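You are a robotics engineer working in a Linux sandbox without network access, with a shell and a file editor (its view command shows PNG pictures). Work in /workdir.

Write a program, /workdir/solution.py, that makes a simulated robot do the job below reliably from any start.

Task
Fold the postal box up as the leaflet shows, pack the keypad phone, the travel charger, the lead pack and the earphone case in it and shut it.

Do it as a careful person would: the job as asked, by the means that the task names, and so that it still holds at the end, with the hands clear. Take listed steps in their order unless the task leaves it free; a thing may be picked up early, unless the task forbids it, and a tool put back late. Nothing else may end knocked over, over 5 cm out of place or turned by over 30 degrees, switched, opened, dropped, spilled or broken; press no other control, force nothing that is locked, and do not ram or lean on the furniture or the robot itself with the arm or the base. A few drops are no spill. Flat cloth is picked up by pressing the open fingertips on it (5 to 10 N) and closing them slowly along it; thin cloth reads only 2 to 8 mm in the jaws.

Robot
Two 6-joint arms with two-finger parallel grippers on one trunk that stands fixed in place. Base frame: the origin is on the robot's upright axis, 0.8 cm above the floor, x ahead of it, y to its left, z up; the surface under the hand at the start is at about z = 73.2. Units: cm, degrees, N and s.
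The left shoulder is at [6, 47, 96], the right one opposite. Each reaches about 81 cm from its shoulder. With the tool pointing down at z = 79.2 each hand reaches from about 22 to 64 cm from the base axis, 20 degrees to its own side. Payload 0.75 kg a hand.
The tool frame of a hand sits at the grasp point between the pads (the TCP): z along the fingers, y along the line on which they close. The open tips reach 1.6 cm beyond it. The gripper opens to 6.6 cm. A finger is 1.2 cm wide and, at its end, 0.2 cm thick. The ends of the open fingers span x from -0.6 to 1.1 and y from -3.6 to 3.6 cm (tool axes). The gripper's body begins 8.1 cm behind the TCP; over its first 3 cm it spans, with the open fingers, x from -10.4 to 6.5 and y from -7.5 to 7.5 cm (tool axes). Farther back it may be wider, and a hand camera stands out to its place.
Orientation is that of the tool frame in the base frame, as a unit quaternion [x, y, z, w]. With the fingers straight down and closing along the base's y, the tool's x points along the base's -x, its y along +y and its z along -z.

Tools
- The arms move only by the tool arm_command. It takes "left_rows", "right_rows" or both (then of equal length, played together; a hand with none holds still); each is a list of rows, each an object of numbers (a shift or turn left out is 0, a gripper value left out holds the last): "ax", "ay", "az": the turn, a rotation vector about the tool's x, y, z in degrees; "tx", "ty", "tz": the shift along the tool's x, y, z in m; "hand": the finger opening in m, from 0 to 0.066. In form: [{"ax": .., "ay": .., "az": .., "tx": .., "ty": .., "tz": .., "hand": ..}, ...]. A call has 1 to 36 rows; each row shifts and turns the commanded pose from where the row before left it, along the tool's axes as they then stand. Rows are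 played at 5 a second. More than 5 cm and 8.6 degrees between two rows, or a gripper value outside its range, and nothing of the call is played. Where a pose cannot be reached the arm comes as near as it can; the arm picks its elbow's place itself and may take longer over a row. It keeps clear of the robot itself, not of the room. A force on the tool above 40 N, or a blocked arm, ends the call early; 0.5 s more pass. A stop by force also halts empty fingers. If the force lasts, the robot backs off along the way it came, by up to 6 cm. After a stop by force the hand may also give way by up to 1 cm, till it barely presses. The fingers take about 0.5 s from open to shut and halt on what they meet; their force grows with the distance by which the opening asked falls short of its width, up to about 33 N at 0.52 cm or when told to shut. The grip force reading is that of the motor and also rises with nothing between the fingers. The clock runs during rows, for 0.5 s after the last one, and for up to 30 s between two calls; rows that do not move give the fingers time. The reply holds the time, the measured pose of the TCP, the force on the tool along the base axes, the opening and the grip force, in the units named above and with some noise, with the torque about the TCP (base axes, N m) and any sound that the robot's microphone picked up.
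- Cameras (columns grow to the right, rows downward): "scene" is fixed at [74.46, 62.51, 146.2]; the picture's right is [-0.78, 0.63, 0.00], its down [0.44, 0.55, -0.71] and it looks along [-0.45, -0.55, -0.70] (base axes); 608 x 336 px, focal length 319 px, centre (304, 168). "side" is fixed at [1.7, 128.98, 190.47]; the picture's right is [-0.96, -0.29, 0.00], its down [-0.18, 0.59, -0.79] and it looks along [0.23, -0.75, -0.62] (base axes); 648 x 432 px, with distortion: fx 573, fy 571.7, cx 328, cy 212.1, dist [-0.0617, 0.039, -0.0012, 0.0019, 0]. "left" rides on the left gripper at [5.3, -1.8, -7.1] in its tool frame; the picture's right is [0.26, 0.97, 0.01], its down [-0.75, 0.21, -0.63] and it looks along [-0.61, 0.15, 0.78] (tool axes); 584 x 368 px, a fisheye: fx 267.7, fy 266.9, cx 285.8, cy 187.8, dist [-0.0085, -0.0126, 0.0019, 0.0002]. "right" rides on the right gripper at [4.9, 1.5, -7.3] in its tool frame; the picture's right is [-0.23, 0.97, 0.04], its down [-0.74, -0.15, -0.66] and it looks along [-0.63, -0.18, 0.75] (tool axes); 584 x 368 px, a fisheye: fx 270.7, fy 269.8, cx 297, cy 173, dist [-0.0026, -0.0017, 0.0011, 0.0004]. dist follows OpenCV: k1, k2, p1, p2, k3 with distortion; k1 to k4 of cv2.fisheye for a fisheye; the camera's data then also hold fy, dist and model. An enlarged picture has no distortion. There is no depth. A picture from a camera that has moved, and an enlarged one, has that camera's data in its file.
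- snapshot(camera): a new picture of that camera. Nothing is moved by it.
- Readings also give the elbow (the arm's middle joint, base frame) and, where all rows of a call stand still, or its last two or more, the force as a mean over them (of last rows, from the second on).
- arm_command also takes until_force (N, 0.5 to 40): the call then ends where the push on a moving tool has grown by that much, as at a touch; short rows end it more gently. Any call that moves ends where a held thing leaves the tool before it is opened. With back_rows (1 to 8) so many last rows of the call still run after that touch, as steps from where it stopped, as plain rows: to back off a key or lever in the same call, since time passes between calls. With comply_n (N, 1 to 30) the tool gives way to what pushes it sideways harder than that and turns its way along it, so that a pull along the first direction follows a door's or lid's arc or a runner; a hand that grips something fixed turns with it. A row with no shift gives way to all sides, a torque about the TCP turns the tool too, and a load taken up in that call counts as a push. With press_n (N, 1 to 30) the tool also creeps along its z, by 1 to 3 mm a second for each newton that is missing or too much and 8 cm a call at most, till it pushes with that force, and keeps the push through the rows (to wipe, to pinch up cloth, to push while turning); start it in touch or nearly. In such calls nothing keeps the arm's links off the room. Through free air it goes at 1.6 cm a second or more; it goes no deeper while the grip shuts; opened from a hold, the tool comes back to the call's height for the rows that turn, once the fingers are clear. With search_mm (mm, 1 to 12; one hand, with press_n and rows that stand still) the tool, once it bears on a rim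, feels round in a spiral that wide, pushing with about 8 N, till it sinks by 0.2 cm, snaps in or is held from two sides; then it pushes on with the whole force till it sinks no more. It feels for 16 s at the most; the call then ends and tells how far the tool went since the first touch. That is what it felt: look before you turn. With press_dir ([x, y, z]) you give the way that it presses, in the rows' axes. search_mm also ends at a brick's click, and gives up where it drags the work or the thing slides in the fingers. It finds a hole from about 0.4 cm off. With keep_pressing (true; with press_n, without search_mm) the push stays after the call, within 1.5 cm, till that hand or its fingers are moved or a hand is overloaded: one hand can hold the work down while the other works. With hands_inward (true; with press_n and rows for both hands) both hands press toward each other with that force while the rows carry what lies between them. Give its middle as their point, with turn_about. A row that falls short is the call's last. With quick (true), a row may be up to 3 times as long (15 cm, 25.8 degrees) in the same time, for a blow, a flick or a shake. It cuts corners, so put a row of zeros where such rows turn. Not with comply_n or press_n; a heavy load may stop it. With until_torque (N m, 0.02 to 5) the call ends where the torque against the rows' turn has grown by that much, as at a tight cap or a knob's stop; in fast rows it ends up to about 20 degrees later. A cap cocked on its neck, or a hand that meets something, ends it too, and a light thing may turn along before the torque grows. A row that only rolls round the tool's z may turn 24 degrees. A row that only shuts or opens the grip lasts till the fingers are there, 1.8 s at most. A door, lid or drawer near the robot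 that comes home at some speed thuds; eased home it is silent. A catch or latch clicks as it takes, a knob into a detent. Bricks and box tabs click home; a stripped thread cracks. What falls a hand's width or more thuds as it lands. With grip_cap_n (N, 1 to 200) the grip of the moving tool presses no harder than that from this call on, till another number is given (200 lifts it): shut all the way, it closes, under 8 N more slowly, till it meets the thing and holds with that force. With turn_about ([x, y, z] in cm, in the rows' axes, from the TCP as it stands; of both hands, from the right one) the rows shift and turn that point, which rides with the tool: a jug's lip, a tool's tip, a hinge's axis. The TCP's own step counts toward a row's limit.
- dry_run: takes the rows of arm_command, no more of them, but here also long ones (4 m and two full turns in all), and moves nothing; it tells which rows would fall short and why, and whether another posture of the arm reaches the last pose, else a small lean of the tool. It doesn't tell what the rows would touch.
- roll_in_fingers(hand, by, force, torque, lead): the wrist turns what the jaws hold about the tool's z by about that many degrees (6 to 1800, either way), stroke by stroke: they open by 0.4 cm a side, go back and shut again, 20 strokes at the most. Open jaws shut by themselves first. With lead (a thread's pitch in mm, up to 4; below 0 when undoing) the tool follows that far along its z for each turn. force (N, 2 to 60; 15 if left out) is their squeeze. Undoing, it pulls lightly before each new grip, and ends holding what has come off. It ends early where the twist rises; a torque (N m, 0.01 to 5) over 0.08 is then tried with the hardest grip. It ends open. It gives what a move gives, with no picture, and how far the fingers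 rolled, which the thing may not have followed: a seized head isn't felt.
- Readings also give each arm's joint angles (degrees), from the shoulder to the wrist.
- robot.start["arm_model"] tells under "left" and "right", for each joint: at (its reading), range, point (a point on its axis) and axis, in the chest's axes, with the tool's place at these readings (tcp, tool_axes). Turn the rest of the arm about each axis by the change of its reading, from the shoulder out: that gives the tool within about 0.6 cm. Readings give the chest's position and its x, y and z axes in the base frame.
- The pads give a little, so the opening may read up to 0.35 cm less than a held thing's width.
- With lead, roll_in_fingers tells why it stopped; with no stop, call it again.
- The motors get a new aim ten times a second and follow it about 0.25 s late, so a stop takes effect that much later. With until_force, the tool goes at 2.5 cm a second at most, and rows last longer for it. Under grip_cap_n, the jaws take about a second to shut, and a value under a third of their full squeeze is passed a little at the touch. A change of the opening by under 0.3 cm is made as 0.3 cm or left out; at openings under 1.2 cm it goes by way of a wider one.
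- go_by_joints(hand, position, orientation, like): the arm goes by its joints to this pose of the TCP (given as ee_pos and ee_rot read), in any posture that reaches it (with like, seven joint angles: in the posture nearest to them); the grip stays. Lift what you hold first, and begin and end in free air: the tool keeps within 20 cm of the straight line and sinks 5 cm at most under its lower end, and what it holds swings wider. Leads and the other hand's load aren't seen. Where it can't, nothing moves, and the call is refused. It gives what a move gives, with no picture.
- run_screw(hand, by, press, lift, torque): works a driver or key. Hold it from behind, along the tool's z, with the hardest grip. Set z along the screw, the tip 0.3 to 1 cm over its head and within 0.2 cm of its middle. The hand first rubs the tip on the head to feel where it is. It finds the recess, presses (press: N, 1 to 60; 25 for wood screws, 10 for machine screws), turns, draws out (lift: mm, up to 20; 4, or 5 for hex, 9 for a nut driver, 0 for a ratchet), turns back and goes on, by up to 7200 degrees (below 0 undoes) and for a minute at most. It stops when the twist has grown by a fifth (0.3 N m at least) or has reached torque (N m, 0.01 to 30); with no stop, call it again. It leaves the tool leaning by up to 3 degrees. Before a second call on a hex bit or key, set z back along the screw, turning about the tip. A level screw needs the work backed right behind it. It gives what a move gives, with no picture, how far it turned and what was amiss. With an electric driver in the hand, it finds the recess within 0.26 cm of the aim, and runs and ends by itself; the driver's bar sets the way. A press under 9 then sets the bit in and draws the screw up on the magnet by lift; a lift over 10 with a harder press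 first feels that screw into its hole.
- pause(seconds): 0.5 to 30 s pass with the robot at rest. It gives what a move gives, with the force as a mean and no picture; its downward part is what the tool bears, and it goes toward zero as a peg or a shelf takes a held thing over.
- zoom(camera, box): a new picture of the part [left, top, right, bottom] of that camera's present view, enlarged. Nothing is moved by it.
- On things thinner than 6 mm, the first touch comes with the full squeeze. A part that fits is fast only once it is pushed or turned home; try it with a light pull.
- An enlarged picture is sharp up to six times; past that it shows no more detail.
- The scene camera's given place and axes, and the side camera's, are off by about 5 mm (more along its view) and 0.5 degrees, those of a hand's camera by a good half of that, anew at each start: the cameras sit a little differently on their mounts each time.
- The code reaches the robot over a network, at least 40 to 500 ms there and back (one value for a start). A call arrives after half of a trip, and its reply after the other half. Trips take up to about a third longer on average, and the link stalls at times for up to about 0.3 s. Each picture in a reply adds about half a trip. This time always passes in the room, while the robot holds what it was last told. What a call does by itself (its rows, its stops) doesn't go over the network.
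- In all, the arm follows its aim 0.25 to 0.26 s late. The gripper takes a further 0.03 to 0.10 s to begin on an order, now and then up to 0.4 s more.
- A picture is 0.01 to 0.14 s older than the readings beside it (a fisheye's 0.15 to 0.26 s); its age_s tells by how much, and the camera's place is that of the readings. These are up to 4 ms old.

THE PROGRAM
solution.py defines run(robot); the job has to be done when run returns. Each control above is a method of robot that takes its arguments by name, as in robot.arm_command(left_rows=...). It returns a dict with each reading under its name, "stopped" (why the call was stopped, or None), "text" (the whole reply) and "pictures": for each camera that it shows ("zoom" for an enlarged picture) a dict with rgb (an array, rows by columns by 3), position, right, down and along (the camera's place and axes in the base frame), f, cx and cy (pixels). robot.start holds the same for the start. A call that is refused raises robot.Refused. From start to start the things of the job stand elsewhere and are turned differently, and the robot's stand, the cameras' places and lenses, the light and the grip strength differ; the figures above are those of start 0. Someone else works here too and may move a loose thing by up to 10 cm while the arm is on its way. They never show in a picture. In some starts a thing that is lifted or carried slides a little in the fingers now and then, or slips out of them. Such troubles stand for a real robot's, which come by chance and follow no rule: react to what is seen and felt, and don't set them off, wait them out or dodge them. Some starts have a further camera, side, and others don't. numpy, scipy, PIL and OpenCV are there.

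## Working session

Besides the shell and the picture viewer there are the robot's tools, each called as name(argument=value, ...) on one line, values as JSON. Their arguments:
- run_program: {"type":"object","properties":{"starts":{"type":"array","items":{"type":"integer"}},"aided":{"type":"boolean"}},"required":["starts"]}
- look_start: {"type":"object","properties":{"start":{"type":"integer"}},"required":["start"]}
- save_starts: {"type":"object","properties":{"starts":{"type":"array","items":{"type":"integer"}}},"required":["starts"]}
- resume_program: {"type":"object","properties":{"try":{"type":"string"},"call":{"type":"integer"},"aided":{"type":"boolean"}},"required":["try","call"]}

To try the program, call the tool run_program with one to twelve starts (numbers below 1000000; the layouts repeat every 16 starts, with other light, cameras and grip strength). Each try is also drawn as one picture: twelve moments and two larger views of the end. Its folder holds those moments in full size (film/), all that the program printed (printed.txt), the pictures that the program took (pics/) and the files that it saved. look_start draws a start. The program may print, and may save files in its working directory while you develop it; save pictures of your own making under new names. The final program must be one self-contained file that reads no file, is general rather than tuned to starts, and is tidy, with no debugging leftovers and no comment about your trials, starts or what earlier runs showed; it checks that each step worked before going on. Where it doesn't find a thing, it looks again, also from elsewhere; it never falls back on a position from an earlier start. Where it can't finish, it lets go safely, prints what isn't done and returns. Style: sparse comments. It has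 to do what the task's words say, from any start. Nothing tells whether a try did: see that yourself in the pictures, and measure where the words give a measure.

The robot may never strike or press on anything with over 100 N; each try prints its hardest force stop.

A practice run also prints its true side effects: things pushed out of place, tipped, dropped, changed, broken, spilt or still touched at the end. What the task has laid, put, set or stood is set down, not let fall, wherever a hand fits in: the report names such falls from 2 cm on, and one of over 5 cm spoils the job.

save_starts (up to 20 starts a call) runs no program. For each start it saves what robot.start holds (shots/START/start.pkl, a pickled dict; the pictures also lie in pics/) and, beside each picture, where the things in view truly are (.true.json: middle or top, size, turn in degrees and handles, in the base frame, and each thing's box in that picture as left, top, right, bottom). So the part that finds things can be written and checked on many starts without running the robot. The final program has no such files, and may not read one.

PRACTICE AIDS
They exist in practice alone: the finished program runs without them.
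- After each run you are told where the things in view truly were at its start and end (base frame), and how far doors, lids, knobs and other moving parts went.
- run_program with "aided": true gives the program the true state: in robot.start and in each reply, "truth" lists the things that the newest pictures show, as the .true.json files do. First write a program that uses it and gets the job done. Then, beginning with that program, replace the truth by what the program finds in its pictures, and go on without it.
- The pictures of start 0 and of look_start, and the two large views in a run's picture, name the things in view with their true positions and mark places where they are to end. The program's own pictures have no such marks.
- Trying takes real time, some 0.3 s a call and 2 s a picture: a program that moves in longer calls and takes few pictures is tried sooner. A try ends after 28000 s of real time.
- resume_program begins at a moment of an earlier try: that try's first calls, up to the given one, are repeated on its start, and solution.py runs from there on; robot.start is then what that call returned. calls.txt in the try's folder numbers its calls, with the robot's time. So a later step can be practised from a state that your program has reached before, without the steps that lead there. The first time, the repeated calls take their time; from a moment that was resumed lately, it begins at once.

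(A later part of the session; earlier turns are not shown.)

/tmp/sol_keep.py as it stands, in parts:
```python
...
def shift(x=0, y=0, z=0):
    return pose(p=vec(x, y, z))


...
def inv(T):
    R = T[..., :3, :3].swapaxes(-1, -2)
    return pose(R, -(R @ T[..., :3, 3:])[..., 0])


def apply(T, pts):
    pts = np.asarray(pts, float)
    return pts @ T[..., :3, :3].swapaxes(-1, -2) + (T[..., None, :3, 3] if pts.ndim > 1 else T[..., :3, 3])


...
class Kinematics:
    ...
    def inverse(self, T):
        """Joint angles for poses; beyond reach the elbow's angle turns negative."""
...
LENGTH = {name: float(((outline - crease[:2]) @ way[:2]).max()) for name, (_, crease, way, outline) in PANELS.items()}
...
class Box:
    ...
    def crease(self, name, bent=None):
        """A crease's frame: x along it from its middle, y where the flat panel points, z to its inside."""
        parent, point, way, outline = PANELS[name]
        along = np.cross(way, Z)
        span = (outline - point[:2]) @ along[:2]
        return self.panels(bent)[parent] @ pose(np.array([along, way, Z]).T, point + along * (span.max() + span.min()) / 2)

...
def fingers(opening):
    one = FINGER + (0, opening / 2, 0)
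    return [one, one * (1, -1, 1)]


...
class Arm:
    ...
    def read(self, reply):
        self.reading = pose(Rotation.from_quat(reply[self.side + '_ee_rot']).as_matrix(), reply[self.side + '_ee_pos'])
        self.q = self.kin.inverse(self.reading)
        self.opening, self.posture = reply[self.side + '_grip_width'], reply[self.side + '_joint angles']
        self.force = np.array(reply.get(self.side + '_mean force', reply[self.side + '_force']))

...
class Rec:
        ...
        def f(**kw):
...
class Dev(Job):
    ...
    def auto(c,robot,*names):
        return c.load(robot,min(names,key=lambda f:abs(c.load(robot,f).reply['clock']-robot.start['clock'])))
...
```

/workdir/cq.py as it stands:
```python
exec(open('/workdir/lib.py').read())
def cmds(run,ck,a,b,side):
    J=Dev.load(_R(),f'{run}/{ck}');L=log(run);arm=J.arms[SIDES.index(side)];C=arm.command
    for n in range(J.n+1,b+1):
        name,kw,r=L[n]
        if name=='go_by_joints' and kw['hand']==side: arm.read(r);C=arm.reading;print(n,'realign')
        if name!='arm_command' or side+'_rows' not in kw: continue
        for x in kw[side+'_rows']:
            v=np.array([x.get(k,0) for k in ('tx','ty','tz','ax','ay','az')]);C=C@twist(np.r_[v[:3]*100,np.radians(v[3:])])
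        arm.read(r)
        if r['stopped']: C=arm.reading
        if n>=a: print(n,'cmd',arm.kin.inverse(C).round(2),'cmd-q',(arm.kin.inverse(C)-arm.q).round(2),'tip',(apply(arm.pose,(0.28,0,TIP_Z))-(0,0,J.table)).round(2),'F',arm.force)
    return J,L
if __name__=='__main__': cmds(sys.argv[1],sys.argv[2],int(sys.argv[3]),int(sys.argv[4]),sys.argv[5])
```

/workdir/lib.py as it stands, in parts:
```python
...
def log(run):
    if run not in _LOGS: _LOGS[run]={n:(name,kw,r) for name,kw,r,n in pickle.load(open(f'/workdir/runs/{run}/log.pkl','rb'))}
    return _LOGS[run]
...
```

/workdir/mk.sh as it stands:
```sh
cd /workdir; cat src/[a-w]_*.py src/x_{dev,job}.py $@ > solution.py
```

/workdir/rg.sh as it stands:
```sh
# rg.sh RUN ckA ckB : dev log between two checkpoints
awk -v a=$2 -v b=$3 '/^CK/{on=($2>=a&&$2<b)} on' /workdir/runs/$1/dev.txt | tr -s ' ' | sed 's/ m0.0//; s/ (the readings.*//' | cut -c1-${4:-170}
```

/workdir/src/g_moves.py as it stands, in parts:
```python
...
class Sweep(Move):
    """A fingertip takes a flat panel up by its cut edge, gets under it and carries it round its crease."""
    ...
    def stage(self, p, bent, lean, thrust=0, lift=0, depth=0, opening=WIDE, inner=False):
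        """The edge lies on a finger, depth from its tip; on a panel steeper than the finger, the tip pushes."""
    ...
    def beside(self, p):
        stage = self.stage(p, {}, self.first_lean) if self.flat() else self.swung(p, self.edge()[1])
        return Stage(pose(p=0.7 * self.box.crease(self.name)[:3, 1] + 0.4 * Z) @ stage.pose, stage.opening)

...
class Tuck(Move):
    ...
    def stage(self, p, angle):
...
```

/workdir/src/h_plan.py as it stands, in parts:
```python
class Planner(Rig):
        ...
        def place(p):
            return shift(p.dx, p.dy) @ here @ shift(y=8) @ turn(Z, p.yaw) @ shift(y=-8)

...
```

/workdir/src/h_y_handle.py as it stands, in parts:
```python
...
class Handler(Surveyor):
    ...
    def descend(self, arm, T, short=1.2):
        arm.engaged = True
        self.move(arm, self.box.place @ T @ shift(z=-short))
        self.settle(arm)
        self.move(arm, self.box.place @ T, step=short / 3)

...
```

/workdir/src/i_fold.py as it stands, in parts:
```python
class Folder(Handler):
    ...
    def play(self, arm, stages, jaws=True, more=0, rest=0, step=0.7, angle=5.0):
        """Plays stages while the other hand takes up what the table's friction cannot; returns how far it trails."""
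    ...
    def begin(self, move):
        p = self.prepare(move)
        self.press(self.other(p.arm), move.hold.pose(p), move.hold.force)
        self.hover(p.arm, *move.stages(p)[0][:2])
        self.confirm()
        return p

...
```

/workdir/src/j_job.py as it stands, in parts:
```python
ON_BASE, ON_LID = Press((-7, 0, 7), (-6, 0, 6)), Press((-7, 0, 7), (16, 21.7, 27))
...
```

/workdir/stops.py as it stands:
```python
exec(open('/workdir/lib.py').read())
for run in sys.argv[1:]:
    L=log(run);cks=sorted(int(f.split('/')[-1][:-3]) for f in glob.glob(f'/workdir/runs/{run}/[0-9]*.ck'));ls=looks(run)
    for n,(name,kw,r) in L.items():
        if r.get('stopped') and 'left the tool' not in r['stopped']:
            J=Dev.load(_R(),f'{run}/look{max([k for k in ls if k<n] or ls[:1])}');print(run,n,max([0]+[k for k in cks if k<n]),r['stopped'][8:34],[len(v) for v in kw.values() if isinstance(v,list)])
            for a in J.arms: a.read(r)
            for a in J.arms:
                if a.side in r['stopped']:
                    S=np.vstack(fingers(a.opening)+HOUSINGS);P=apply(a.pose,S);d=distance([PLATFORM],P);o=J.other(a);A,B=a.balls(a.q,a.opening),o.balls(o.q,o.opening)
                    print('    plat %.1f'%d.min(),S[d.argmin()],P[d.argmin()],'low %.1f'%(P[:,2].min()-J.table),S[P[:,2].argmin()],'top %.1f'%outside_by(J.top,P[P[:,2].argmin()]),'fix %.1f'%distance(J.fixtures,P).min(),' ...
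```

```bash
cd /workdir; python3 cq.py 094_start157 657 668 675 right; python3 - <<'E'
exec(open('/workdir/lib.py').read())
L=log('094_start157')
print(L[674][2]['text'])
for r in L[674][1]['right_rows']: print({k:round(v,4) for k,v in r.items()})
E
bash rg.sh 094_start157 657 799
```

```text
659 realign
670 cmd [ 21.84  29.12 133.    93.07  47.03 -32.9 ] cmd-q [-0.01 -0.03 -0.66 -0.29  0.11 -0.1 ] tip [ 31.1  -20.08   3.08] F [-4.6 -2.6  6.4]
671 cmd [ 21.24  27.56 132.76  92.49  47.26 -32.25] cmd-q [-0.64 -1.48 -0.58 -0.96  0.34  0.94] tip [ 31.35 -19.96   3.22] F [-3.4  0.3 -6.7]
672 cmd [ 20.98  27.24 132.74  92.15  47.44 -31.69] cmd-q [-0.53 -1.46 -0.25  0.01  0.38  0.47] tip [ 31.53 -20.07   3.44] F [-3.1  0.3 -6.3]
673 cmd [ 23.21  30.21 131.81  94.95  46.81 -33.6 ] cmd-q [ 0.15  0.02 -0.82 -0.36  0.25 -0.02] tip [ 31.43 -19.3    2.76] F [-5.1 -3.8  5.8]
674 cmd [ 22.71  31.48 131.91  95.75  47.11 -33.96] cmd-q [0. 0. 0. 0. 0. 0.] tip [ 31.71 -19.26   2.35] F [ 2.3  1.4 -4. ]
clock: 1509.0
left_ee_pos: [49.3, 5.43, 74.96]
left_ee_rot: [-0.303, 0.949, -0.088, -0.003]
left_force: [-2.6, 3.3, 2.4]
left_moment: [-0.23, -0.05, 0.08]
left_grip_width: 0.0
left_finger_force: 21.2
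left_joint angles: [42.0, 60.6, 0.0, 50.8, 6.3, 60.1, 74.7]
left_elbow: [27.59, 27.5, 105.6]
right_ee_pos: [32.3, -20.22, 77.1]
right_ee_rot: [0.248, 0.869, 0.407, -0.137]
right_force: [2.3, 1.4, -4.0]
right_moment: [0.05, -0.06, 0.0]
right_grip_width: 6.55
right_finger_force: 0.1
right_joint angles: [22.7, 31.5, 0.0, 131.9, 95.8, 47.1, -34.0]
right_elbow: [25.1, -38.99, 118.5]
left joints allow a turn about the tool's z of: [250.0, -100.0]
right joints allow a turn about the tool's z of: [200.0, -140.0]
chest position: [-0.02, 0.02, 95.98]
chest axes: [[1.0, 0.0001, 0.0001], [-0.0001, 1.0, 0.0], [-0.0001, 0.0, 1.0]]
stops so far: 1, the hardest at 40 N
stopped in row 6 (right hand): the force on the tool passed its limit at 40 N (the readings are from after the stop); the commanded pose is now the measured one
{'tx': -0.0015, 'ty': -0.0062, 'tz': 0.0019, 'ax': 1.0352, 'ay': -0.168, 'az': -0.4902, 'hand': 0.066}
{'tx': -0.0015, 'ty': -0.0061, 'tz': 0.0019, 'ax': 1.0189, 'ay': -0.1649, 'az': -0.4858, 'hand': 0.066}
{'tx': -0.0026, 'ty': 0.0049, 'tz': 0.0009, 'ax': -0.6976, 'ay': -0.38, 'az': 1.0729, 'hand': 0.066}
{'tx': -0.0025, 'ty': 0.005, 'tz': 0.0009, 'ax': -0.7025, 'ay': -0.3699, 'az': 0.414, 'hand': 0.066}
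{'tx': -0.0025, 'ty': 0.005, 'tz': 0.001, 'ax': -0.7045, 'ay': -0.3637, 'az': 0.4152, 'hand': 0.066}
{'tx': 0.0012, 'ty': 0.0037, 'tz': -0.005, 'ax': -4.0097, 'ay': 0.0247, 'az': -0.6481, 'hand': 0.066}
CK 657 Lid back 108 t=1481
 plan along=-1.6 pitch=-35.0 lean=-40.9 last_lean=-36.7 spin=180.0 hx=1.9 hy=-0.9 hturn=-93.4 hlean=-12.2 hpitch=8.9 fault=0.0 score=0.3 right
 look 669 [50.2 2. ] 135.0 d0.30 ag0.85 
trying again: stopped in row 6 (right hand): the force on the tool passed its limit at 40 N
 look 679 [50.2 2. ] 135.0 d0.20 ag0.89 UNSURE back=-2/nan lid=2/0
 look 682 [50.2 2. ] 135.0 d0.19 ag0.88 back=1/-0 lid=-3/0
CK 682 Lid back 114 t=1521
 plan along=1.1 pitch=-26.0 lean=-40.6 last_lean=-31.8 spin=180.0 hx=4.8 hy=-2.0 hturn=181.7 hlean=-15.8 hpitch=-6.6 fault=0.0 score=0.3 right
 look 693 [50.2 2. ] 135.0 d0.19 ag0.86 
trying again: stopped in row 6 (right hand): the force on the tool passed its limit at 43 N
 look 703 [50.2 2. ] 135.0 d0.23 ag0.91 back=-0/nan lid=-0/0
CK 703 Lid back 120 t=1554
 plan along=-1.0 pitch=-33.4 lean=-45.0 last_lean=-31.3 spin=180.0 hx=-4.4 hy=-1.4 hturn=-96.5 hlean=-35.0 hpitch=9.1 fault=0.1 score=0.4 right
 look 715 [50.2 2.1] 135.0 d0.15 ag0.88 
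trying again: stopped in row 7 (right hand): the force on the tool passed its limit at 44 N
 look 724 [50.2 2. ] 135.0 d0.24 ag0.87 UNSURE back=-1/nan lid=0/0
 look 727 [50.2 2. ] 135.0 d0.20 ag0.85 back=0/-0 lid=-1/0
CK 727 Lid back 126 t=1598
 place [50.2 2. ] 135.0 -> [43.9 6.8] 169.0 fault 0.0
 look 736 [50.2 2. ] 135.0 d0.23 ag0.81 
 . 742 e [-0.2 -0. 0.1] w 0.2 box [7.8 0.9 0.3] 35 1 
 look 747 [43.9 6.8] 169.0 d0.13 ag0.86 
 plan along=-0.9 pitch=-6.2 lean=-40.0 last_lean=-31.7 spin=180.0 hx=1.3 hy=-0.7 hturn=-92.8 hlean=-0.5 hpitch=28.9 fault=0.0 score=0.0 right
 look 758 [43.8 6.9] 170.0 d0.20 ag0.82 
 . 763 e [-0.3 -0.2 0.1] w 6.59 box [-0.2 -0.1 -0. ] 0 0 
 . 764 back 49/41 lid -1/13 e [ 1. -1. 0.1] w 6.59 box [-0.2 -0.1 -0. ] 0 0 
 . 766 e [-0.3 -0. 0.2] w 6.59 box [-0.3 -0.1 -0. ] 0 0 
 look 769 [44. 6.8] 170.0 d0.18 ag0.84 UNSURE back=14/nan lid=-1/-0
 look 772 [44. 6.8] 170.0 d0.18 ag0.85 UNSURE back=16/nan lid=-4/-0!
 look 775 [43.9 6.8] 170.0 d0.21 ag0.86 UNSURE back=19/nan lid=-8/-0!
 . 782 back 29/nan lid -8/2 e [-0.1 -0.1 -0. ] w 6.59 box [-0.2 -0.1 -0. ] 0 0 
 . 783 back 49/nan lid -8/8 e [ 0.1 0. -0.3] w 6.59 m-0.1 box [-0.2 -0.1 -0. ] 0 0 
 . 784 back 69/56 lid -8/10 e [ 0.1 -0.1 0. ] w 6.59 m0.3 box [-0.2 -0.1 -0. ] 0 0 
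 . 785 back 89/75 lid -8/10 e [ 0.2 0.1 -0.1] w 6.59 m0.1 box [-0.2 -0.1 -0. ] 0 0 
 . 786 back 90/91 lid 11/10 e [ 0.3 0. -0.4] w 6.59 m0.2 box [-0.2 -0.1 -0. ] 0 0 
 . 787 back 90/92 lid 31/16 e [-0.3 0.9 1.2] w 6.66 m0.2 box [-0.7 -1.6 -0. ] -1 0 
trying again: stopped in row 2 (right hand): the force on the tool passed its limit at 40 N
 look 793 [46.4 13.8] 174.0 d4.74 ag0.31 UNSURE back=9/40! lid=59/2!
 look 796 [46.9 18.3] 173.0 d0.24 ag0.93 back=40/40 lid=1/2
DONE raise_back_wall 796 t=1727
 item 799 earphone case calls 3 err [0.3 0.1] -1 [-0.1 -0.1] box [ 3.9 61.1] tilt 0
```

```bash
cd /workdir; python3 stops.py 094_start148; bash rg.sh 094_start148 582 1213 | grep -v "^ \." | cut -c1-190
```

```text
094_start148 635 582 in row 7 (right hand): the [11, 11]
    plat 4.8 [ -1.85   7.5  -10.  ] [ 21.77 -22.77  85.5 ] low -0.1 [-0.22  3.46  1.65] top -11.2 fix 19.2 other 1.9 [ 46.  22. 125.  -4.  28. -51.] Kz 17
094_start148 686 641 in row 3 (left hand): the  [3]
    plat 35.3 [  1.85   7.5  -10.  ] [52.3 39.5 88.6] low 2.5 [-0.22  2.6   1.65] top -10.9 fix 2.3 other 66.7 [ 7. 50. 64. -2. 66. 93.] Kz 7
094_start148 759 693 in row 7 (left hand): the  [14, 14]
    plat 5.9 [ 6.5  3.3 -7. ] [22.89 28.66 84.93] low -0.0 [-0.22  3.42  1.65] top -14.5 fix 15.8 other 9.0 [ 27.  22. 132.  33.  38.  38.] Kz 20
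094_start148 784 765 in row 7 (left hand): the  [15, 15]
    plat 6.1 [ 6.5  3.3 -7. ] [23.07 28.92 85.  ] low 0.0 [-0.22  3.43  1.65] top -14.5 fix 15.6 other 7.5 [ 26.  22. 131.  32.  39.  38.] Kz 20
094_start148 808 790 in row 7 (left hand): the  [13, 13]
    plat 4.8 [ 6.5  3.3 -7. ] [21.78 28.23 84.9 ] low 0.0 [-0.22  3.46  1.65] top -13.5 fix 16.8 other 5.7 [ 30.  21. 133.  32.  37.  39.] Kz 21
094_start148 843 826 in row 7 (left hand): the  [15, 15]
    plat 4.4 [ 6.5  3.3 -7. ] [21.45 27.99 85.06] low -0.0 [-0.22  3.46  1.65] top -12.6 fix 17.1 other 7.4 [ 29.  22. 133.  35.  39.  37.] Kz 20
094_start148 867 849 in row 7 (left hand): the  [15, 15]
    plat 5.1 [ 6.5  3.3 -7. ] [22.13 28.16 84.97] low -0.0 [-0.22  3.46  1.65] top -13.5 fix 16.5 other 10.0 [ 29.  22. 132.  33.  38.  39.] Kz 20
094_start148 892 873 in row 6 (left hand): the  [13, 13]
    plat 4.9 [ 6.5  3.3 -7. ] [21.91 27.99 84.81] low 0.0 [-0.22  3.46  1.65] top -13.9 fix 16.7 other 7.0 [ 30.  20. 133.  30.  35.  43.] Kz 22
094_start148 917 898 in row 6 (left hand): the  [12, 12]
    plat 3.9 [ 6.5  3.3 -7. ] [20.88 27.44 84.59] low -0.0 [-0.22  3.42  1.65] top -13.1 fix 17.2 other 8.4 [ 33.  19. 135.  29.  32.  46.] Kz 23
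094_start148 942 923 in row 7 (left hand): the  [16, 16]
    plat 4.7 [ 6.5  3.3 -7. ] [21.74 27.87 84.97] low 0.0 [-0.22  3.46  1.65] top -13.3 fix 16.9 other 6.0 [ 30.  21. 133.  34.  37.  38.] Kz 20
094_start148 977 960 in row 7 (left hand): the  [13, 13]
    plat 4.4 [ 6.5  3.3 -7. ] [21.43 27.81 84.83] low 0.0 [-0.22  3.46  1.65] top -13.2 fix 17.1 other 6.7 [ 31.  21. 133.  31.  36.  42.] Kz 22
094_start148 1114 1094 in row 7 (right hand): the [13, 13]
    plat 5.1 [ 1.85 -7.5  -7.2 ] [22.06  2.   83.1 ] low -0.0 [-0.22 -3.46  1.65] top -12.3 fix 17.9 other 6.1 [ 63.  54.  62.  17.  53. 107.] Kz 5
094_start148 1139 1120 in row 8 (right hand): the [16, 16]
    plat 6.1 [ 1.85 -7.5  -7.2 ] [23.13  1.11 82.71] low -0.0 [-0.22 -3.46  1.65] top -11.7 fix 14.9 other 3.9 [58. 53. 68. 42. 48. 86.] Kz 4
094_start148 1165 1145 in row 4 (right hand): the [4, 4]
    plat 4.2 [  1.85  -7.5  -10.  ] [21.19 -1.   85.08] low 1.3 [-0.22 -3.46  1.65] top -12.8 fix 19.4 other 4.8 [63. 43. 83. 24. 27. 96.] Kz 5
CK 582 Sweep wing+ 172 t=918
 place [37.7 1.5] -175.0 -> [38. 8.1] -176.0 fault 2.2
 plan along=-0.9 pitch=0.3 lean=-21.0 last_lean=-7.0 spin=0.0 hx=2.1 hy=16.5 hturn=-80.3 hlean=-4.8 hpitch=40.0 fault=2.1 score=2.6 right
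 look 597 [37.7 1.6] -175.0 d0.06 ag0.94 
 look 608 [37.3 1.9] -172.0 d0.05 ag0.95 wing+=1/0
 look 619 [36.8 2.2] -168.0 d0.12 ag0.94 wing+=1/0
 look 630 [36.6 2.2] -167.0 d0.13 ag0.94 wing+=1/0
trying again: stopped in row 7 (right hand): the force on the tool passed its limit at 40 N
 look 641 [36.5 2.2] -166.0 d0.10 ag0.92 wing+=-0/0
CK 641 Sweep wing+ 174 t=1321
 place [36.5 2.2] -166.0 -> [48.3 28.7] 132.0 fault 0.6
 item 648 keypad phone calls 3 err [-0.1 0.2] 0 [0.4 0.4] box [ -5.9 -32.5] tilt 0
 transfer 648 keypad phone [34.6 35.2] -> [29.4 40.8] dx=-5.2 dy=5.6 yaw=-2.2 along=-0.0 pitch=-1.6 skew=-0.6 lean=-0.0 spin=180.0 flip=0.0 fault=0.3 score=0.3 left
 item 669 earphone case calls 2 err [0. 0.3] -1 [ 0. -0.2] box [-19.2 -20.1] tilt 0
 transfer 669 earphone case [50.5 26.3] -> [59.8 40.3] dx=9.3 dy=14.0 yaw=0.8 along=0.0 pitch=0.4 skew=0.4 lean=-0.2 spin=0.0 flip=0.0 fault=0.0 score=0.0 left
trying again: stopped in row 3 (left hand): the force on the tool passed its limit at 40 N
 look 693 [36.6 2.3] -166.0 d0.04 ag0.92 wing+=0/0
CK 693 Sweep wing+ 176 t=1437
 place [36.6 2.3] -166.0 -> [41.8 13.1] 172.0 fault 1.6
 look 705 [36.5 2.3] -166.0 d0.04 ag0.93 
 look 717 [41.4 13.6] 172.0 d0.05 ag0.92 
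 place [41.4 13.6] 172.0 -> [49.9 29.1] 128.0 fault 0.2
 look 728 [41.4 13.5] 172.0 d0.07 ag0.95 
 look 741 [50. 29.2] 128.0 d0.19 ag0.92 
 plan along=2.0 pitch=20.9 lean=-26.1 last_lean=-14.0 spin=0.0 hx=-3.6 hy=20.1 hturn=2.6 hlean=-29.1 hpitch=-17.0 fault=0.1 score=0.3 left
 look 754 [50.4 30. ] 128.0 d0.13 ag0.87 
trying again: stopped in row 7 (left hand): the force on the tool passed its limit at 44 N
 look 765 [50.3 29.9] 128.0 d0.14 ag0.86 wing+=-1/0
CK 765 Sweep wing+ 178 t=1582
 plan along=2.0 pitch=21.5 lean=-28.5 last_lean=-11.5 spin=0.0 hx=-1.8 hy=19.8 hturn=-1.0 hlean=-35.0 hpitch=-20.0 fault=0.2 score=0.4 left
 look 779 [50.4 30.1] 128.0 d0.19 ag0.86 
trying again: stopped in row 7 (left hand): the force on the tool passed its limit at 40 N
 look 790 [50.3 30. ] 128.0 d0.08 ag0.82 wing+=-1/0
CK 790 Sweep wing+ 180 t=1612
 plan along=1.1 pitch=19.6 lean=-23.1 last_lean=-9.9 spin=0.0 hx=-2.0 hy=19.8 hturn=109.6 hlean=5.9 hpitch=40.0 fault=0.2 score=0.4 left
 look 804 [50.3 29.9] 128.0 d0.10 ag0.91 
trying again: stopped in row 7 (left hand): the force on the tool passed its limit at 46 N
 look 814 [50.3 29.9] 128.0 d0.19 ag0.91 wing+=-0/0
the wing+ does not stay folded
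 look 826 [50.4 29.9] 128.0 d0.20 ag0.91 wing+=-1/0
CK 826 Sweep wing+ 172 t=1662
 plan along=0.0 pitch=22.7 lean=-30.5 last_lean=-15.1 spin=0.0 hx=-4.0 hy=21.0 hturn=182.7 hlean=35.0 hpitch=9.6 fault=0.1 score=0.3 left
 look 838 [50.3 29.8] 128.0 d0.13 ag0.86 
trying again: stopped in row 7 (left hand): the force on the tool passed its limit at 44 N
 look 849 [50.3 29.8] 128.0 d0.13 ag0.88 wing+=-1/0
CK 849 Sweep wing+ 174 t=1695
 plan along=1.4 pitch=21.1 lean=-29.1 last_lean=-16.5 spin=0.0 hx=-6.1 hy=22.6 hturn=-184.5 hlean=25.9 hpitch=15.2 fault=0.2 score=0.6 left
 look 863 [50.2 29.5] 128.0 d0.16 ag0.90 
trying again: stopped in row 7 (left hand): the force on the tool passed its limit at 48 N
 look 873 [50.1 29.5] 128.0 d0.15 ag0.88 wing+=-1/0
CK 873 Sweep wing+ 176 t=1724
 plan along=1.4 pitch=17.8 lean=-25.1 last_lean=-10.2 spin=0.0 hx=-1.5 hy=20.6 hturn=154.4 hlean=18.4 hpitch=35.9 fault=0.1 score=0.2 left
 look 887 [50.3 29.8] 128.0 d0.13 ag0.91 
trying again: stopped in row 6 (left hand): the force on the tool passed its limit at 45 N
 look 898 [50.3 29.6] 128.0 d0.20 ag0.91 wing+=-1/0
CK 898 Sweep wing+ 178 t=1754
 plan along=0.5 pitch=15.2 lean=-24.7 last_lean=-3.8 spin=0.0 hx=-5.0 hy=20.1 hturn=-16.0 hlean=-17.1 hpitch=-35.0 fault=0.1 score=0.3 left
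 look 912 [50.4 29.9] 128.0 d0.17 ag0.90 
trying again: stopped in row 6 (left hand): the force on the tool passed its limit at 50 N
 look 923 [50.4 29.8] 128.0 d0.19 ag0.85 wing+=-1/0
CK 923 Sweep wing+ 180 t=1789
 plan along=0.6 pitch=20.8 lean=-31.9 last_lean=-13.2 spin=0.0 hx=-3.9 hy=21.3 hturn=-9.0 hlean=-24.0 hpitch=-17.7 fault=0.1 score=0.6 left
 look 937 [50.3 29.7] 128.0 d0.12 ag0.88 
trying again: stopped in row 7 (left hand): the force on the tool passed its limit at 44 N
 look 948 [50.2 29.6] 128.0 d0.09 ag0.86 wing+=-1/0
the wing+ does not stay folded
 look 960 [50.3 29.7] 128.0 d0.12 ag0.91 wing+=-1/0
CK 960 Sweep wing+ 172 t=1835
 plan along=1.0 pitch=18.4 lean=-27.5 last_lean=-9.4 spin=0.0 hx=-3.0 hy=21.0 hturn=144.6 hlean=12.4 hpitch=33.1 fault=0.1 score=0.2 left
 look 972 [50.3 29.6] 128.0 d0.20 ag0.90 
trying again: stopped in row 7 (left hand): the force on the tool passed its limit at 44 N
 look 983 [50.2 29.6] 128.0 d0.14 ag0.91 wing+=-1/0
CK 983 Sweep wing+ 174 t=1869
 plan along=-0.3 pitch=25.3 lean=-29.3 last_lean=-5.7 spin=0.0 hx=-3.0 hy=23.0 hturn=270.0 hlean=3.5 hpitch=-40.0 fault=0.1 score=0.5 left
 look 997 [50.1 29.4] 128.0 d0.10 ag0.88 
 look 1008 [50.3 29.1] 127.0 d0.12 ag0.88 wing+=23/23
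 look 1029 [50.4 29.2] 127.0 d0.14 ag0.90 wing+=97/92!
CK 1029 Sweep wing- 172 t=1931
 plan along=1.1 pitch=25.4 lean=-29.1 last_lean=-10.9 spin=180.0 hx=1.3 hy=22.1 hturn=-7.9 hlean=13.9 hpitch=18.3 fault=0.5 score=0.6 right
 look 1043 [50.4 29.1] 127.0 d0.12 ag0.83 wing+=97/92!
 look 1054 [50.3 29.2] 127.0 d0.11 ag0.86 wing-=2/2 wing+=97/92!
 look 1064 [50.3 29.3] 128.0 d0.16 ag0.87 wing-=7/7 wing+=97/92!
 look 1074 [50.3 29.4] 128.0 d0.12 ag0.85 wing-=35/34 wing+=97/92!
 look 1094 [50.3 29.4] 128.0 d0.15 ag0.86 wing-=88/89 wing+=97/92!
CK 1094 Sweep flap 122 t=2014
 plan along=-2.6 pitch=-16.8 lean=-26.6 last_lean=-13.6 spin=180.0 hx=-2.6 hy=17.5 hturn=-270.0 hlean=24.1 hpitch=-23.1 fault=0.1 score=0.6 right
 look 1109 [50.4 29.4] 128.0 d0.19 ag0.91 wing+=97/92!
trying again: stopped in row 7 (right hand): the force on the tool passed its limit at 40 N
 look 1120 [50.4 29.4] 128.0 d0.15 ag0.89 flap=-1/0 wing+=97/92!
CK 1120 Sweep flap 128 t=2050
 plan along=-1.7 pitch=-33.2 lean=-29.3 last_lean=-11.6 spin=180.0 hx=-2.0 hy=21.4 hturn=-82.7 hlean=-13.0 hpitch=36.8 fault=0.1 score=0.2 right
 look 1134 [50.4 29.4] 128.0 d0.14 ag0.91 wing+=97/92!
trying again: stopped in row 8 (right hand): the force on the tool passed its limit at 40 N
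 look 1145 [50.4 29.4] 128.0 d0.13 ag0.88 flap=-1/0 wing+=97/92!
CK 1145 Sweep flap 134 t=2082
 plan along=-3.0 pitch=-21.1 lean=-25.4 last_lean=-17.4 spin=180.0 hx=-2.8 hy=17.5 hturn=-27.5 hlean=18.1 hpitch=4.2 fault=0.1 score=0.4 right
 look 1159 [50.4 29.4] 128.0 d0.17 ag0.92 wing+=97/92!
trying again: stopped in row 4 (right hand): the force on the tool passed its limit at 40 N
 look 1171 [50.5 29.5] 128.0 d0.26 ag0.92 flap=7/7 wing+=97/92!
CK 1171 Sweep flap 140 t=2112
 plan along=-1.0 pitch=-25.3 lean=-27.1 last_lean=-15.9 spin=0.0 hx=-0.0 hy=18.7 hturn=-195.4 hlean=-20.6 hpitch=-15.2 fault=0.3 score=0.4 right
 look 1185 [50.4 29.5] 128.0 d0.17 ag0.91 wing+=97/92!
 look 1196 [50. 29.6] 129.0 d0.23 ag0.92 flap=42/39 wing+=97/92!
 look 1213 [50.4 30. ] 129.0 d0.16 ag0.86 flap=70/70 wing+=97/92!
DONE fold_lid_edges 1213 t=2170
```

```bash
cd /workdir; python3 - <<'E'
exec(open('/workdir/lib.py').read())
for run,ns in (('094_start148',(635,759,784,808,843,867,892,917,1114,1139,1165,1002,1048,1058)),('094_start157',(674,698,719,763))):
    L=log(run)
    for n in ns:
        r=L[n][2];side='left' if 'left' in (r['stopped'] or '') else 'right'
        print(n,len(L[n][1]['left_rows']),(r['stopped'] or '')[8:30],'dt %.2f'%(r['clock']-L[n-1][2]['clock']),np.round(np.subtract(r[side+'_ee_pos'],L[n-1][2][side+'_ee_pos']),2),L[n-1][2][side+'_force'],r[side+'_force'],r['text'].split('\n')[-1][50:])
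E
cat > /tmp/r.py <<'E'
def main(robot):
    s=Dev.auto(robot,'094_start148/765')
    Dev.dump=lambda *a:0
    np.set_printoptions(precision=2,suppress=True,linewidth=200)
    move=Sweep(s.box,'wing+',ON_LID,172)
    p=s.begin(move);arm=p.arm
    s.descend(arm, move.beside(p).pose)
    send=s.send;C=s.box.place@s.box.crease('wing+')
    def state():
        tips=apply(inv(C)@arm.pose,np.vstack([f[:4] for f in fingers(arm.opening)]))
        print('tip',tips[tips[:,2].argmin()],tips[:,1].max()-LENGTH['wing+'],tips[[0,2,4,6],2],'F',arm.force@C[:3,:3],'cmd-q',arm.kin.inverse(arm.command)-arm.q,arm.opening)
    def slow(tracks,rest=0,**o):
        for i in range(len(tracks[arm])):
            send({a:t[i:i+1] for a,t in tracks.items()});state()
    state()
    s.send=slow;thrust=move.thrust
    flat = move.stage(p, {}, move.first_lean, 0, -6)
    s.play(arm, [flat._replace(pose=shift(z=-0.4) @ move.beside(p).pose), move.stage(p, {}, move.first_lean, thrust, -6),
                            move.stage(p, {}, p.lean, thrust, -1)], step=0.3, angle=3)
E
bash mk.sh /tmp/r.py
```

```text
635 11 in row 7 (right hand): dt 1.90 [ 0.96  0.04 -0.39] [-1.9, -0.2, 3.4] [1.1, 1.9, 3.9] ol passed its limit at 40 N (the readings are from after the stop); the commanded pose is now the measured one
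759 14 in row 7 (left hand):  dt 2.10 [ 0.1  -0.15 -0.34] [4.0, -0.3, 4.5] [0.6, -3.1, -0.6] l passed its limit at 44 N (the readings are from after the stop); the commanded pose is now the measured one
784 15 in row 7 (left hand):  dt 2.00 [ 0.34 -0.26 -0.36] [-1.2, 1.9, 4.1] [-1.2, -0.6, 0.5] l passed its limit at 40 N (the readings are from after the stop); the commanded pose is now the measured one
808 13 in row 7 (left hand):  dt 2.00 [ 0.12 -0.06 -0.28] [3.0, -0.6, 4.4] [-3.0, 1.2, 1.4] l passed its limit at 46 N (the readings are from after the stop); the commanded pose is now the measured one
843 15 in row 7 (left hand):  dt 1.90 [ 0.08  0.11 -0.35] [2.7, 0.0, 3.7] [-2.4, 0.6, 1.9] l passed its limit at 44 N (the readings are from after the stop); the commanded pose is now the measured one
867 15 in row 7 (left hand):  dt 2.00 [ 0.13  0.09 -0.25] [1.9, -0.5, 3.8] [1.2, 0.2, 2.2] l passed its limit at 48 N (the readings are from after the stop); the commanded pose is now the measured one
892 13 in row 6 (left hand):  dt 1.90 [ 0.29 -0.22 -0.28] [1.7, 0.9, 3.6] [1.2, -2.0, -1.2] l passed its limit at 45 N (the readings are from after the stop); the commanded pose is now the measured one
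917 12 in row 6 (left hand):  dt 1.80 [ 0.15 -0.1  -0.26] [-1.0, 1.3, 4.5] [-0.1, -2.7, -0.6] l passed its limit at 50 N (the readings are from after the stop); the commanded pose is now the measured one
1114 13 in row 7 (right hand): dt 1.90 [ 0.84 -0.2  -0.6 ] [-6.5, -13.8, 3.1] [-6.6, -12.2, 0.4] ol passed its limit at 40 N (the readings are from after the stop); the commanded pose is now the measured one
1139 16 in row 8 (right hand): dt 2.20 [ 0.71  0.07 -0.46] [-7.0, -12.7, 4.7] [-2.6, -6.6, 1.5] ol passed its limit at 40 N (the readings are from after the stop); the commanded pose is now the measured one
1165 4 in row 4 (right hand): dt 1.70 [0.2  0.48 1.14] [-9.0, -3.7, 3.9] [3.1, 7.7, 0.0] ol passed its limit at 40 N (the readings are from after the stop); the commanded pose is now the measured one
1002 15  dt 3.70 [ 0.02 -0.12 -0.02] [0.4, -2.4, 15.8] [6.8, 0.8, 14.7] 
1048 16  dt 3.80 [ 0.76 -0.38  1.36] [-9.3, -13.1, 3.2] [12.4, -4.6, 0.1] 
1058 17  dt 4.20 [ 0.76 -0.57  1.08] [-9.4, -13.7, 3.4] [8.9, -7.7, 0.2] 
674 6 in row 6 (right hand): dt 2.10 [ 0.28  0.02 -0.43] [-5.1, -3.8, 5.8] [2.3, 1.4, -4.0] ol passed its limit at 40 N (the readings are from after the stop); the commanded pose is now the measured one
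698 6 in row 6 (right hand): dt 2.20 [ 0.2  -0.02 -0.3 ] [-3.8, -3.9, 5.1] [-1.1, -2.4, -2.9] ol passed its limit at 43 N (the readings are from after the stop); the commanded pose is now the measured one
719 8 in row 7 (right hand): dt 2.00 [ 0.15 -0.05 -0.27] [-4.6, -3.5, 5.3] [-0.9, 0.4, -3.3] ol passed its limit at 44 N (the readings are from after the stop); the commanded pose is now the measured one
763 7  dt 2.20 [ 0.28  0.81 -0.19] [-5.7, -2.4, 4.2] [-1.1, -3.9, 4.2] 
```

resume_program(try="094_start148", call=765, aided=true)

```text
start 148: the program ran to its end; ended at 1607 s after 23 calls; force stops 4, the hardest at 44 N; side effects: od labels0 was pushed out of place; post box lid is still touched; picture: runs/095_start148/film.png
truly, at the start (base frame, cm): postal box middle [31.4, -5.3, 74.6], turned 155.0 degrees; keypad phone middle [34.4, 35.5, 75.2], turned 55.0 degrees; postal box inside top [31.3, -5.4, 74.7], turned 155.0 degrees; travel charger middle [45.7, -45.8, 75.5], turned 134.0 degrees; lead pack middle [48.8, -36.0, 75.5], turned 154.0 degrees; earphone case middle [48.8, 23.0, 75.5], turned -8.0 degrees; postal box left back ear middle [39.0, -21.0, 74.6], turned to 0.0 degrees (shut 90.0, open 0.0); postal box left lid wing middle [33.5, -30.6, 74.6], turned to 0.0 degrees (shut 90.0, open 0.0); postal box inner wall middle [38.4, 9.8, 74.6], turned to -0.0 degrees (shut 90.0, open 0.0); postal box back wall middle [26.7, -15.3, 74.6], turned to -0.0 degrees (shut 90.0, open 0.0); postal box wall top middle [37.2, 7.4, 74.6], turned to -0.0 degrees (shut 90.0, open 0.0); postal box front wall middle [36.1, 4.8, 74.6], turned to -0.0 degrees (shut 90.0, open 0.0); postal box right front ear middle [23.8, 10.7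, 74.6], turned to -0.0 degrees (shut 90.0, open 0.0); postal box left side middle [43.7, -11.0, 74.6], turned to 0.0 degrees (shut 90.0, open 0.0); postal box lid middle [22.2, -25.0, 74.6], turned to -0.0 degrees (shut 90.0, open 0.0); postal box right side middle [19.0, 0.5, 74.6], turned to 0.0 degrees (shut 90.0, open 0.0)
truly, at the end (base frame, cm): postal box middle [50.2, 30.3, 74.6], turned 128.0 degrees; keypad phone middle [29.0, 41.2, 75.2], turned 53.0 degrees; postal box inside top [50.1, 30.2, 74.7], turned 128.0 degrees; travel charger middle [45.7, -45.8, 75.5], turned 134.0 degrees; lead pack middle [54.7, -38.6, 75.5], turned 154.0 degrees; earphone case middle [59.8, 39.6, 75.5], turned -4.0 degrees; postal box right lid wing middle [25.1, 26.6, 74.6], turned to 0.4 degrees (shut 90.0, open 0.0); postal box lid middle [33.1, 16.9, 74.6], turned to 0.0 degrees (shut 90.0, open 0.0); postal box back wall middle [41.4, 23.4, 74.6], turned to -0.0 degrees (shut 90.0, open 0.0); postal box lid flap middle [25.1, 10.6, 74.6], turned to 0.0 degrees (shut 90.0, open 0.0); postal box left lid wing middle [40.6, 6.8, 74.6], turned to 0.2 degrees (shut 90.0, open 0.0); postal box right back ear middle [38.3, 31.6, 77.0], turned to 85.3 degrees (shut 90.0, open 0.0); postal box left back ear middle [48.8, 18.5, 77.0], turned to 89.0 degrees (shut 90.0, open 0.0); postal box right side middle [43.3, 39.0, 77.0], turned to 90.1 degrees (shut 90.0, open 0.0); postal box left side middle [57.0, 21.5, 77.0], turned to 90.5 degrees (shut 90.0, open 0.0); postal box inner wall middle [56.5, 35.2, 77.2], turned to 99.0 degrees (shut 90.0, open 0.0)
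truly, parts that move: postal box left back ear turns from 90 (shut) to 0 (open) degrees: 0 at the start, -78.9 to 168.4 on the way, 89 at the end; postal box left lid wing turns from 90 (shut) to 0 (open) degrees: 0 at the start, 0 to 0.2 on the way, 0.2 at the end; postal box inner wall turns from 90 (shut) to 0 (open) degrees: -0 at the start, -0 to 110.8 on the way, 99 at the end; postal box back wall turns from 90 (shut) to 0 (open) degrees: -0 at the start, -0.1 to 1.8 on the way, -0 at the end; postal box wall top turns from 90 (shut) to 0 (open) degrees: -0 at the start, -0 to 98.3 on the way, 80.1 at the end; postal box front wall turns from 90 (shut) to 0 (open) degrees: -0 at the start, -0 to 90.9 on the way, 89.5 at the end; postal box right front ear turns from 90 (shut) to 0 (open) degrees: -0 at the start, -65 to 170.4 on the way, 89.6 at the end; postal box left side turns from 90 (shut) to 0 (open) degrees: 0 at the start, 0 to 161.3 on the way, 90.5 at the end
Traceback (most recent call last):
  File "solution.py", line 2204, in slow
    send({a:t[i:i+1] for a,t in tracks.items()});state()
    ~~~~^^^^^^^^^^^^^^^^^^^^^^^^^^^^^^^^^^^^^^^^
  File "solution.py", line 588, in send
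    raise Failed(stop)
<run_path>.Failed: stopped in row 1 (left hand): the force on the tool passed its limit at 41 N (the readings are from after the stop); the commanded pose is now the measured one
```

```bash
cd /workdir; cat runs/095_start148/dev.txt | head -30
```

```text
 plan along=-0.1 pitch=22.1 lean=-28.8 last_lean=-11.8 spin=0.0 hx=-1.3 hy=20.2 hturn=1.7 hlean=-34.3 hpitch=-17.0 fault=0.2 score=0.4 left
  look 779 [50.4 29.9] 128.0 d0.20 ag0.86  
tip [0.31 5.31 0.15] 1.2086649677369738 [0.17 0.55 0.57 0.95] F [1.4  1.95 3.7 ] cmd-q [ 0.63  0.01 -0.22  0.11 -0.16  0.15] 6.59
tip [ 0.29  5.43 -0.14] 1.325818041076289 [-0.13  0.25  0.25  0.63] F [-1.61  4.93  5.7 ] cmd-q [ 0.5  -0.   -0.19 -0.01 -0.46 -0.32] 6.59
tip [ 0.3   5.44 -0.14] 1.3441735005080382 [-0.13  0.25  0.25  0.63] F [-0.61  4.91 16.  ] cmd-q [ 0.48  0.55 -0.18 -0.11 -1.15 -0.68] 6.59
tip [ 0.31  5.42 -0.16] 1.3163562359823082 [-0.15  0.23  0.23  0.61] F [ 0.45 17.01 19.5 ] cmd-q [ 0.7   0.56 -1.26  1.   -1.4   0.18] 6.59
tip [ 0.31  5.43 -0.16] 1.3154247739820821 [-0.15  0.23  0.19  0.57] F [ 1.5 24.7 27.5] cmd-q [ 1.04  0.48 -1.71  2.08 -1.89 -0.02] 6.61
Traceback (most recent call last):
  File "solution.py", line 2208, in main
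    s.play(arm, [flat._replace(pose=shift(z=-0.4) @ move.beside(p).pose), move.stage(p, {}, move.first_lean, thrust, -6),
    ~~~~~~^^^^^^^^^^^^^^^^^^^^^^^^^^^^^^^^^^^^^^^^^^^^^^^^^^^^^^^^^^^^^^^^^^^^^^^^^^^^^^^^^^^^^^^^^^^^^^^^^^^^^^^^^^^^^^^
  File "solution.py", line 1709, in play
    self.send(tracks, rest)
    ~~~~~~~~~^^^^^^^^^^^^^^
  File "solution.py", line 2204, in slow
    send({a:t[i:i+1] for a,t in tracks.items()});state()
    ~~~~^^^^^^^^^^^^^^^^^^^^^^^^^^^^^^^^^^^^^^^^
  File "solution.py", line 588, in send
    raise Failed(stop)
<run_path>.Failed: stopped in row 1 (left hand): the force on the tool passed its limit at 41 N (the readings are from after the stop); the commanded pose is now the measured one
```

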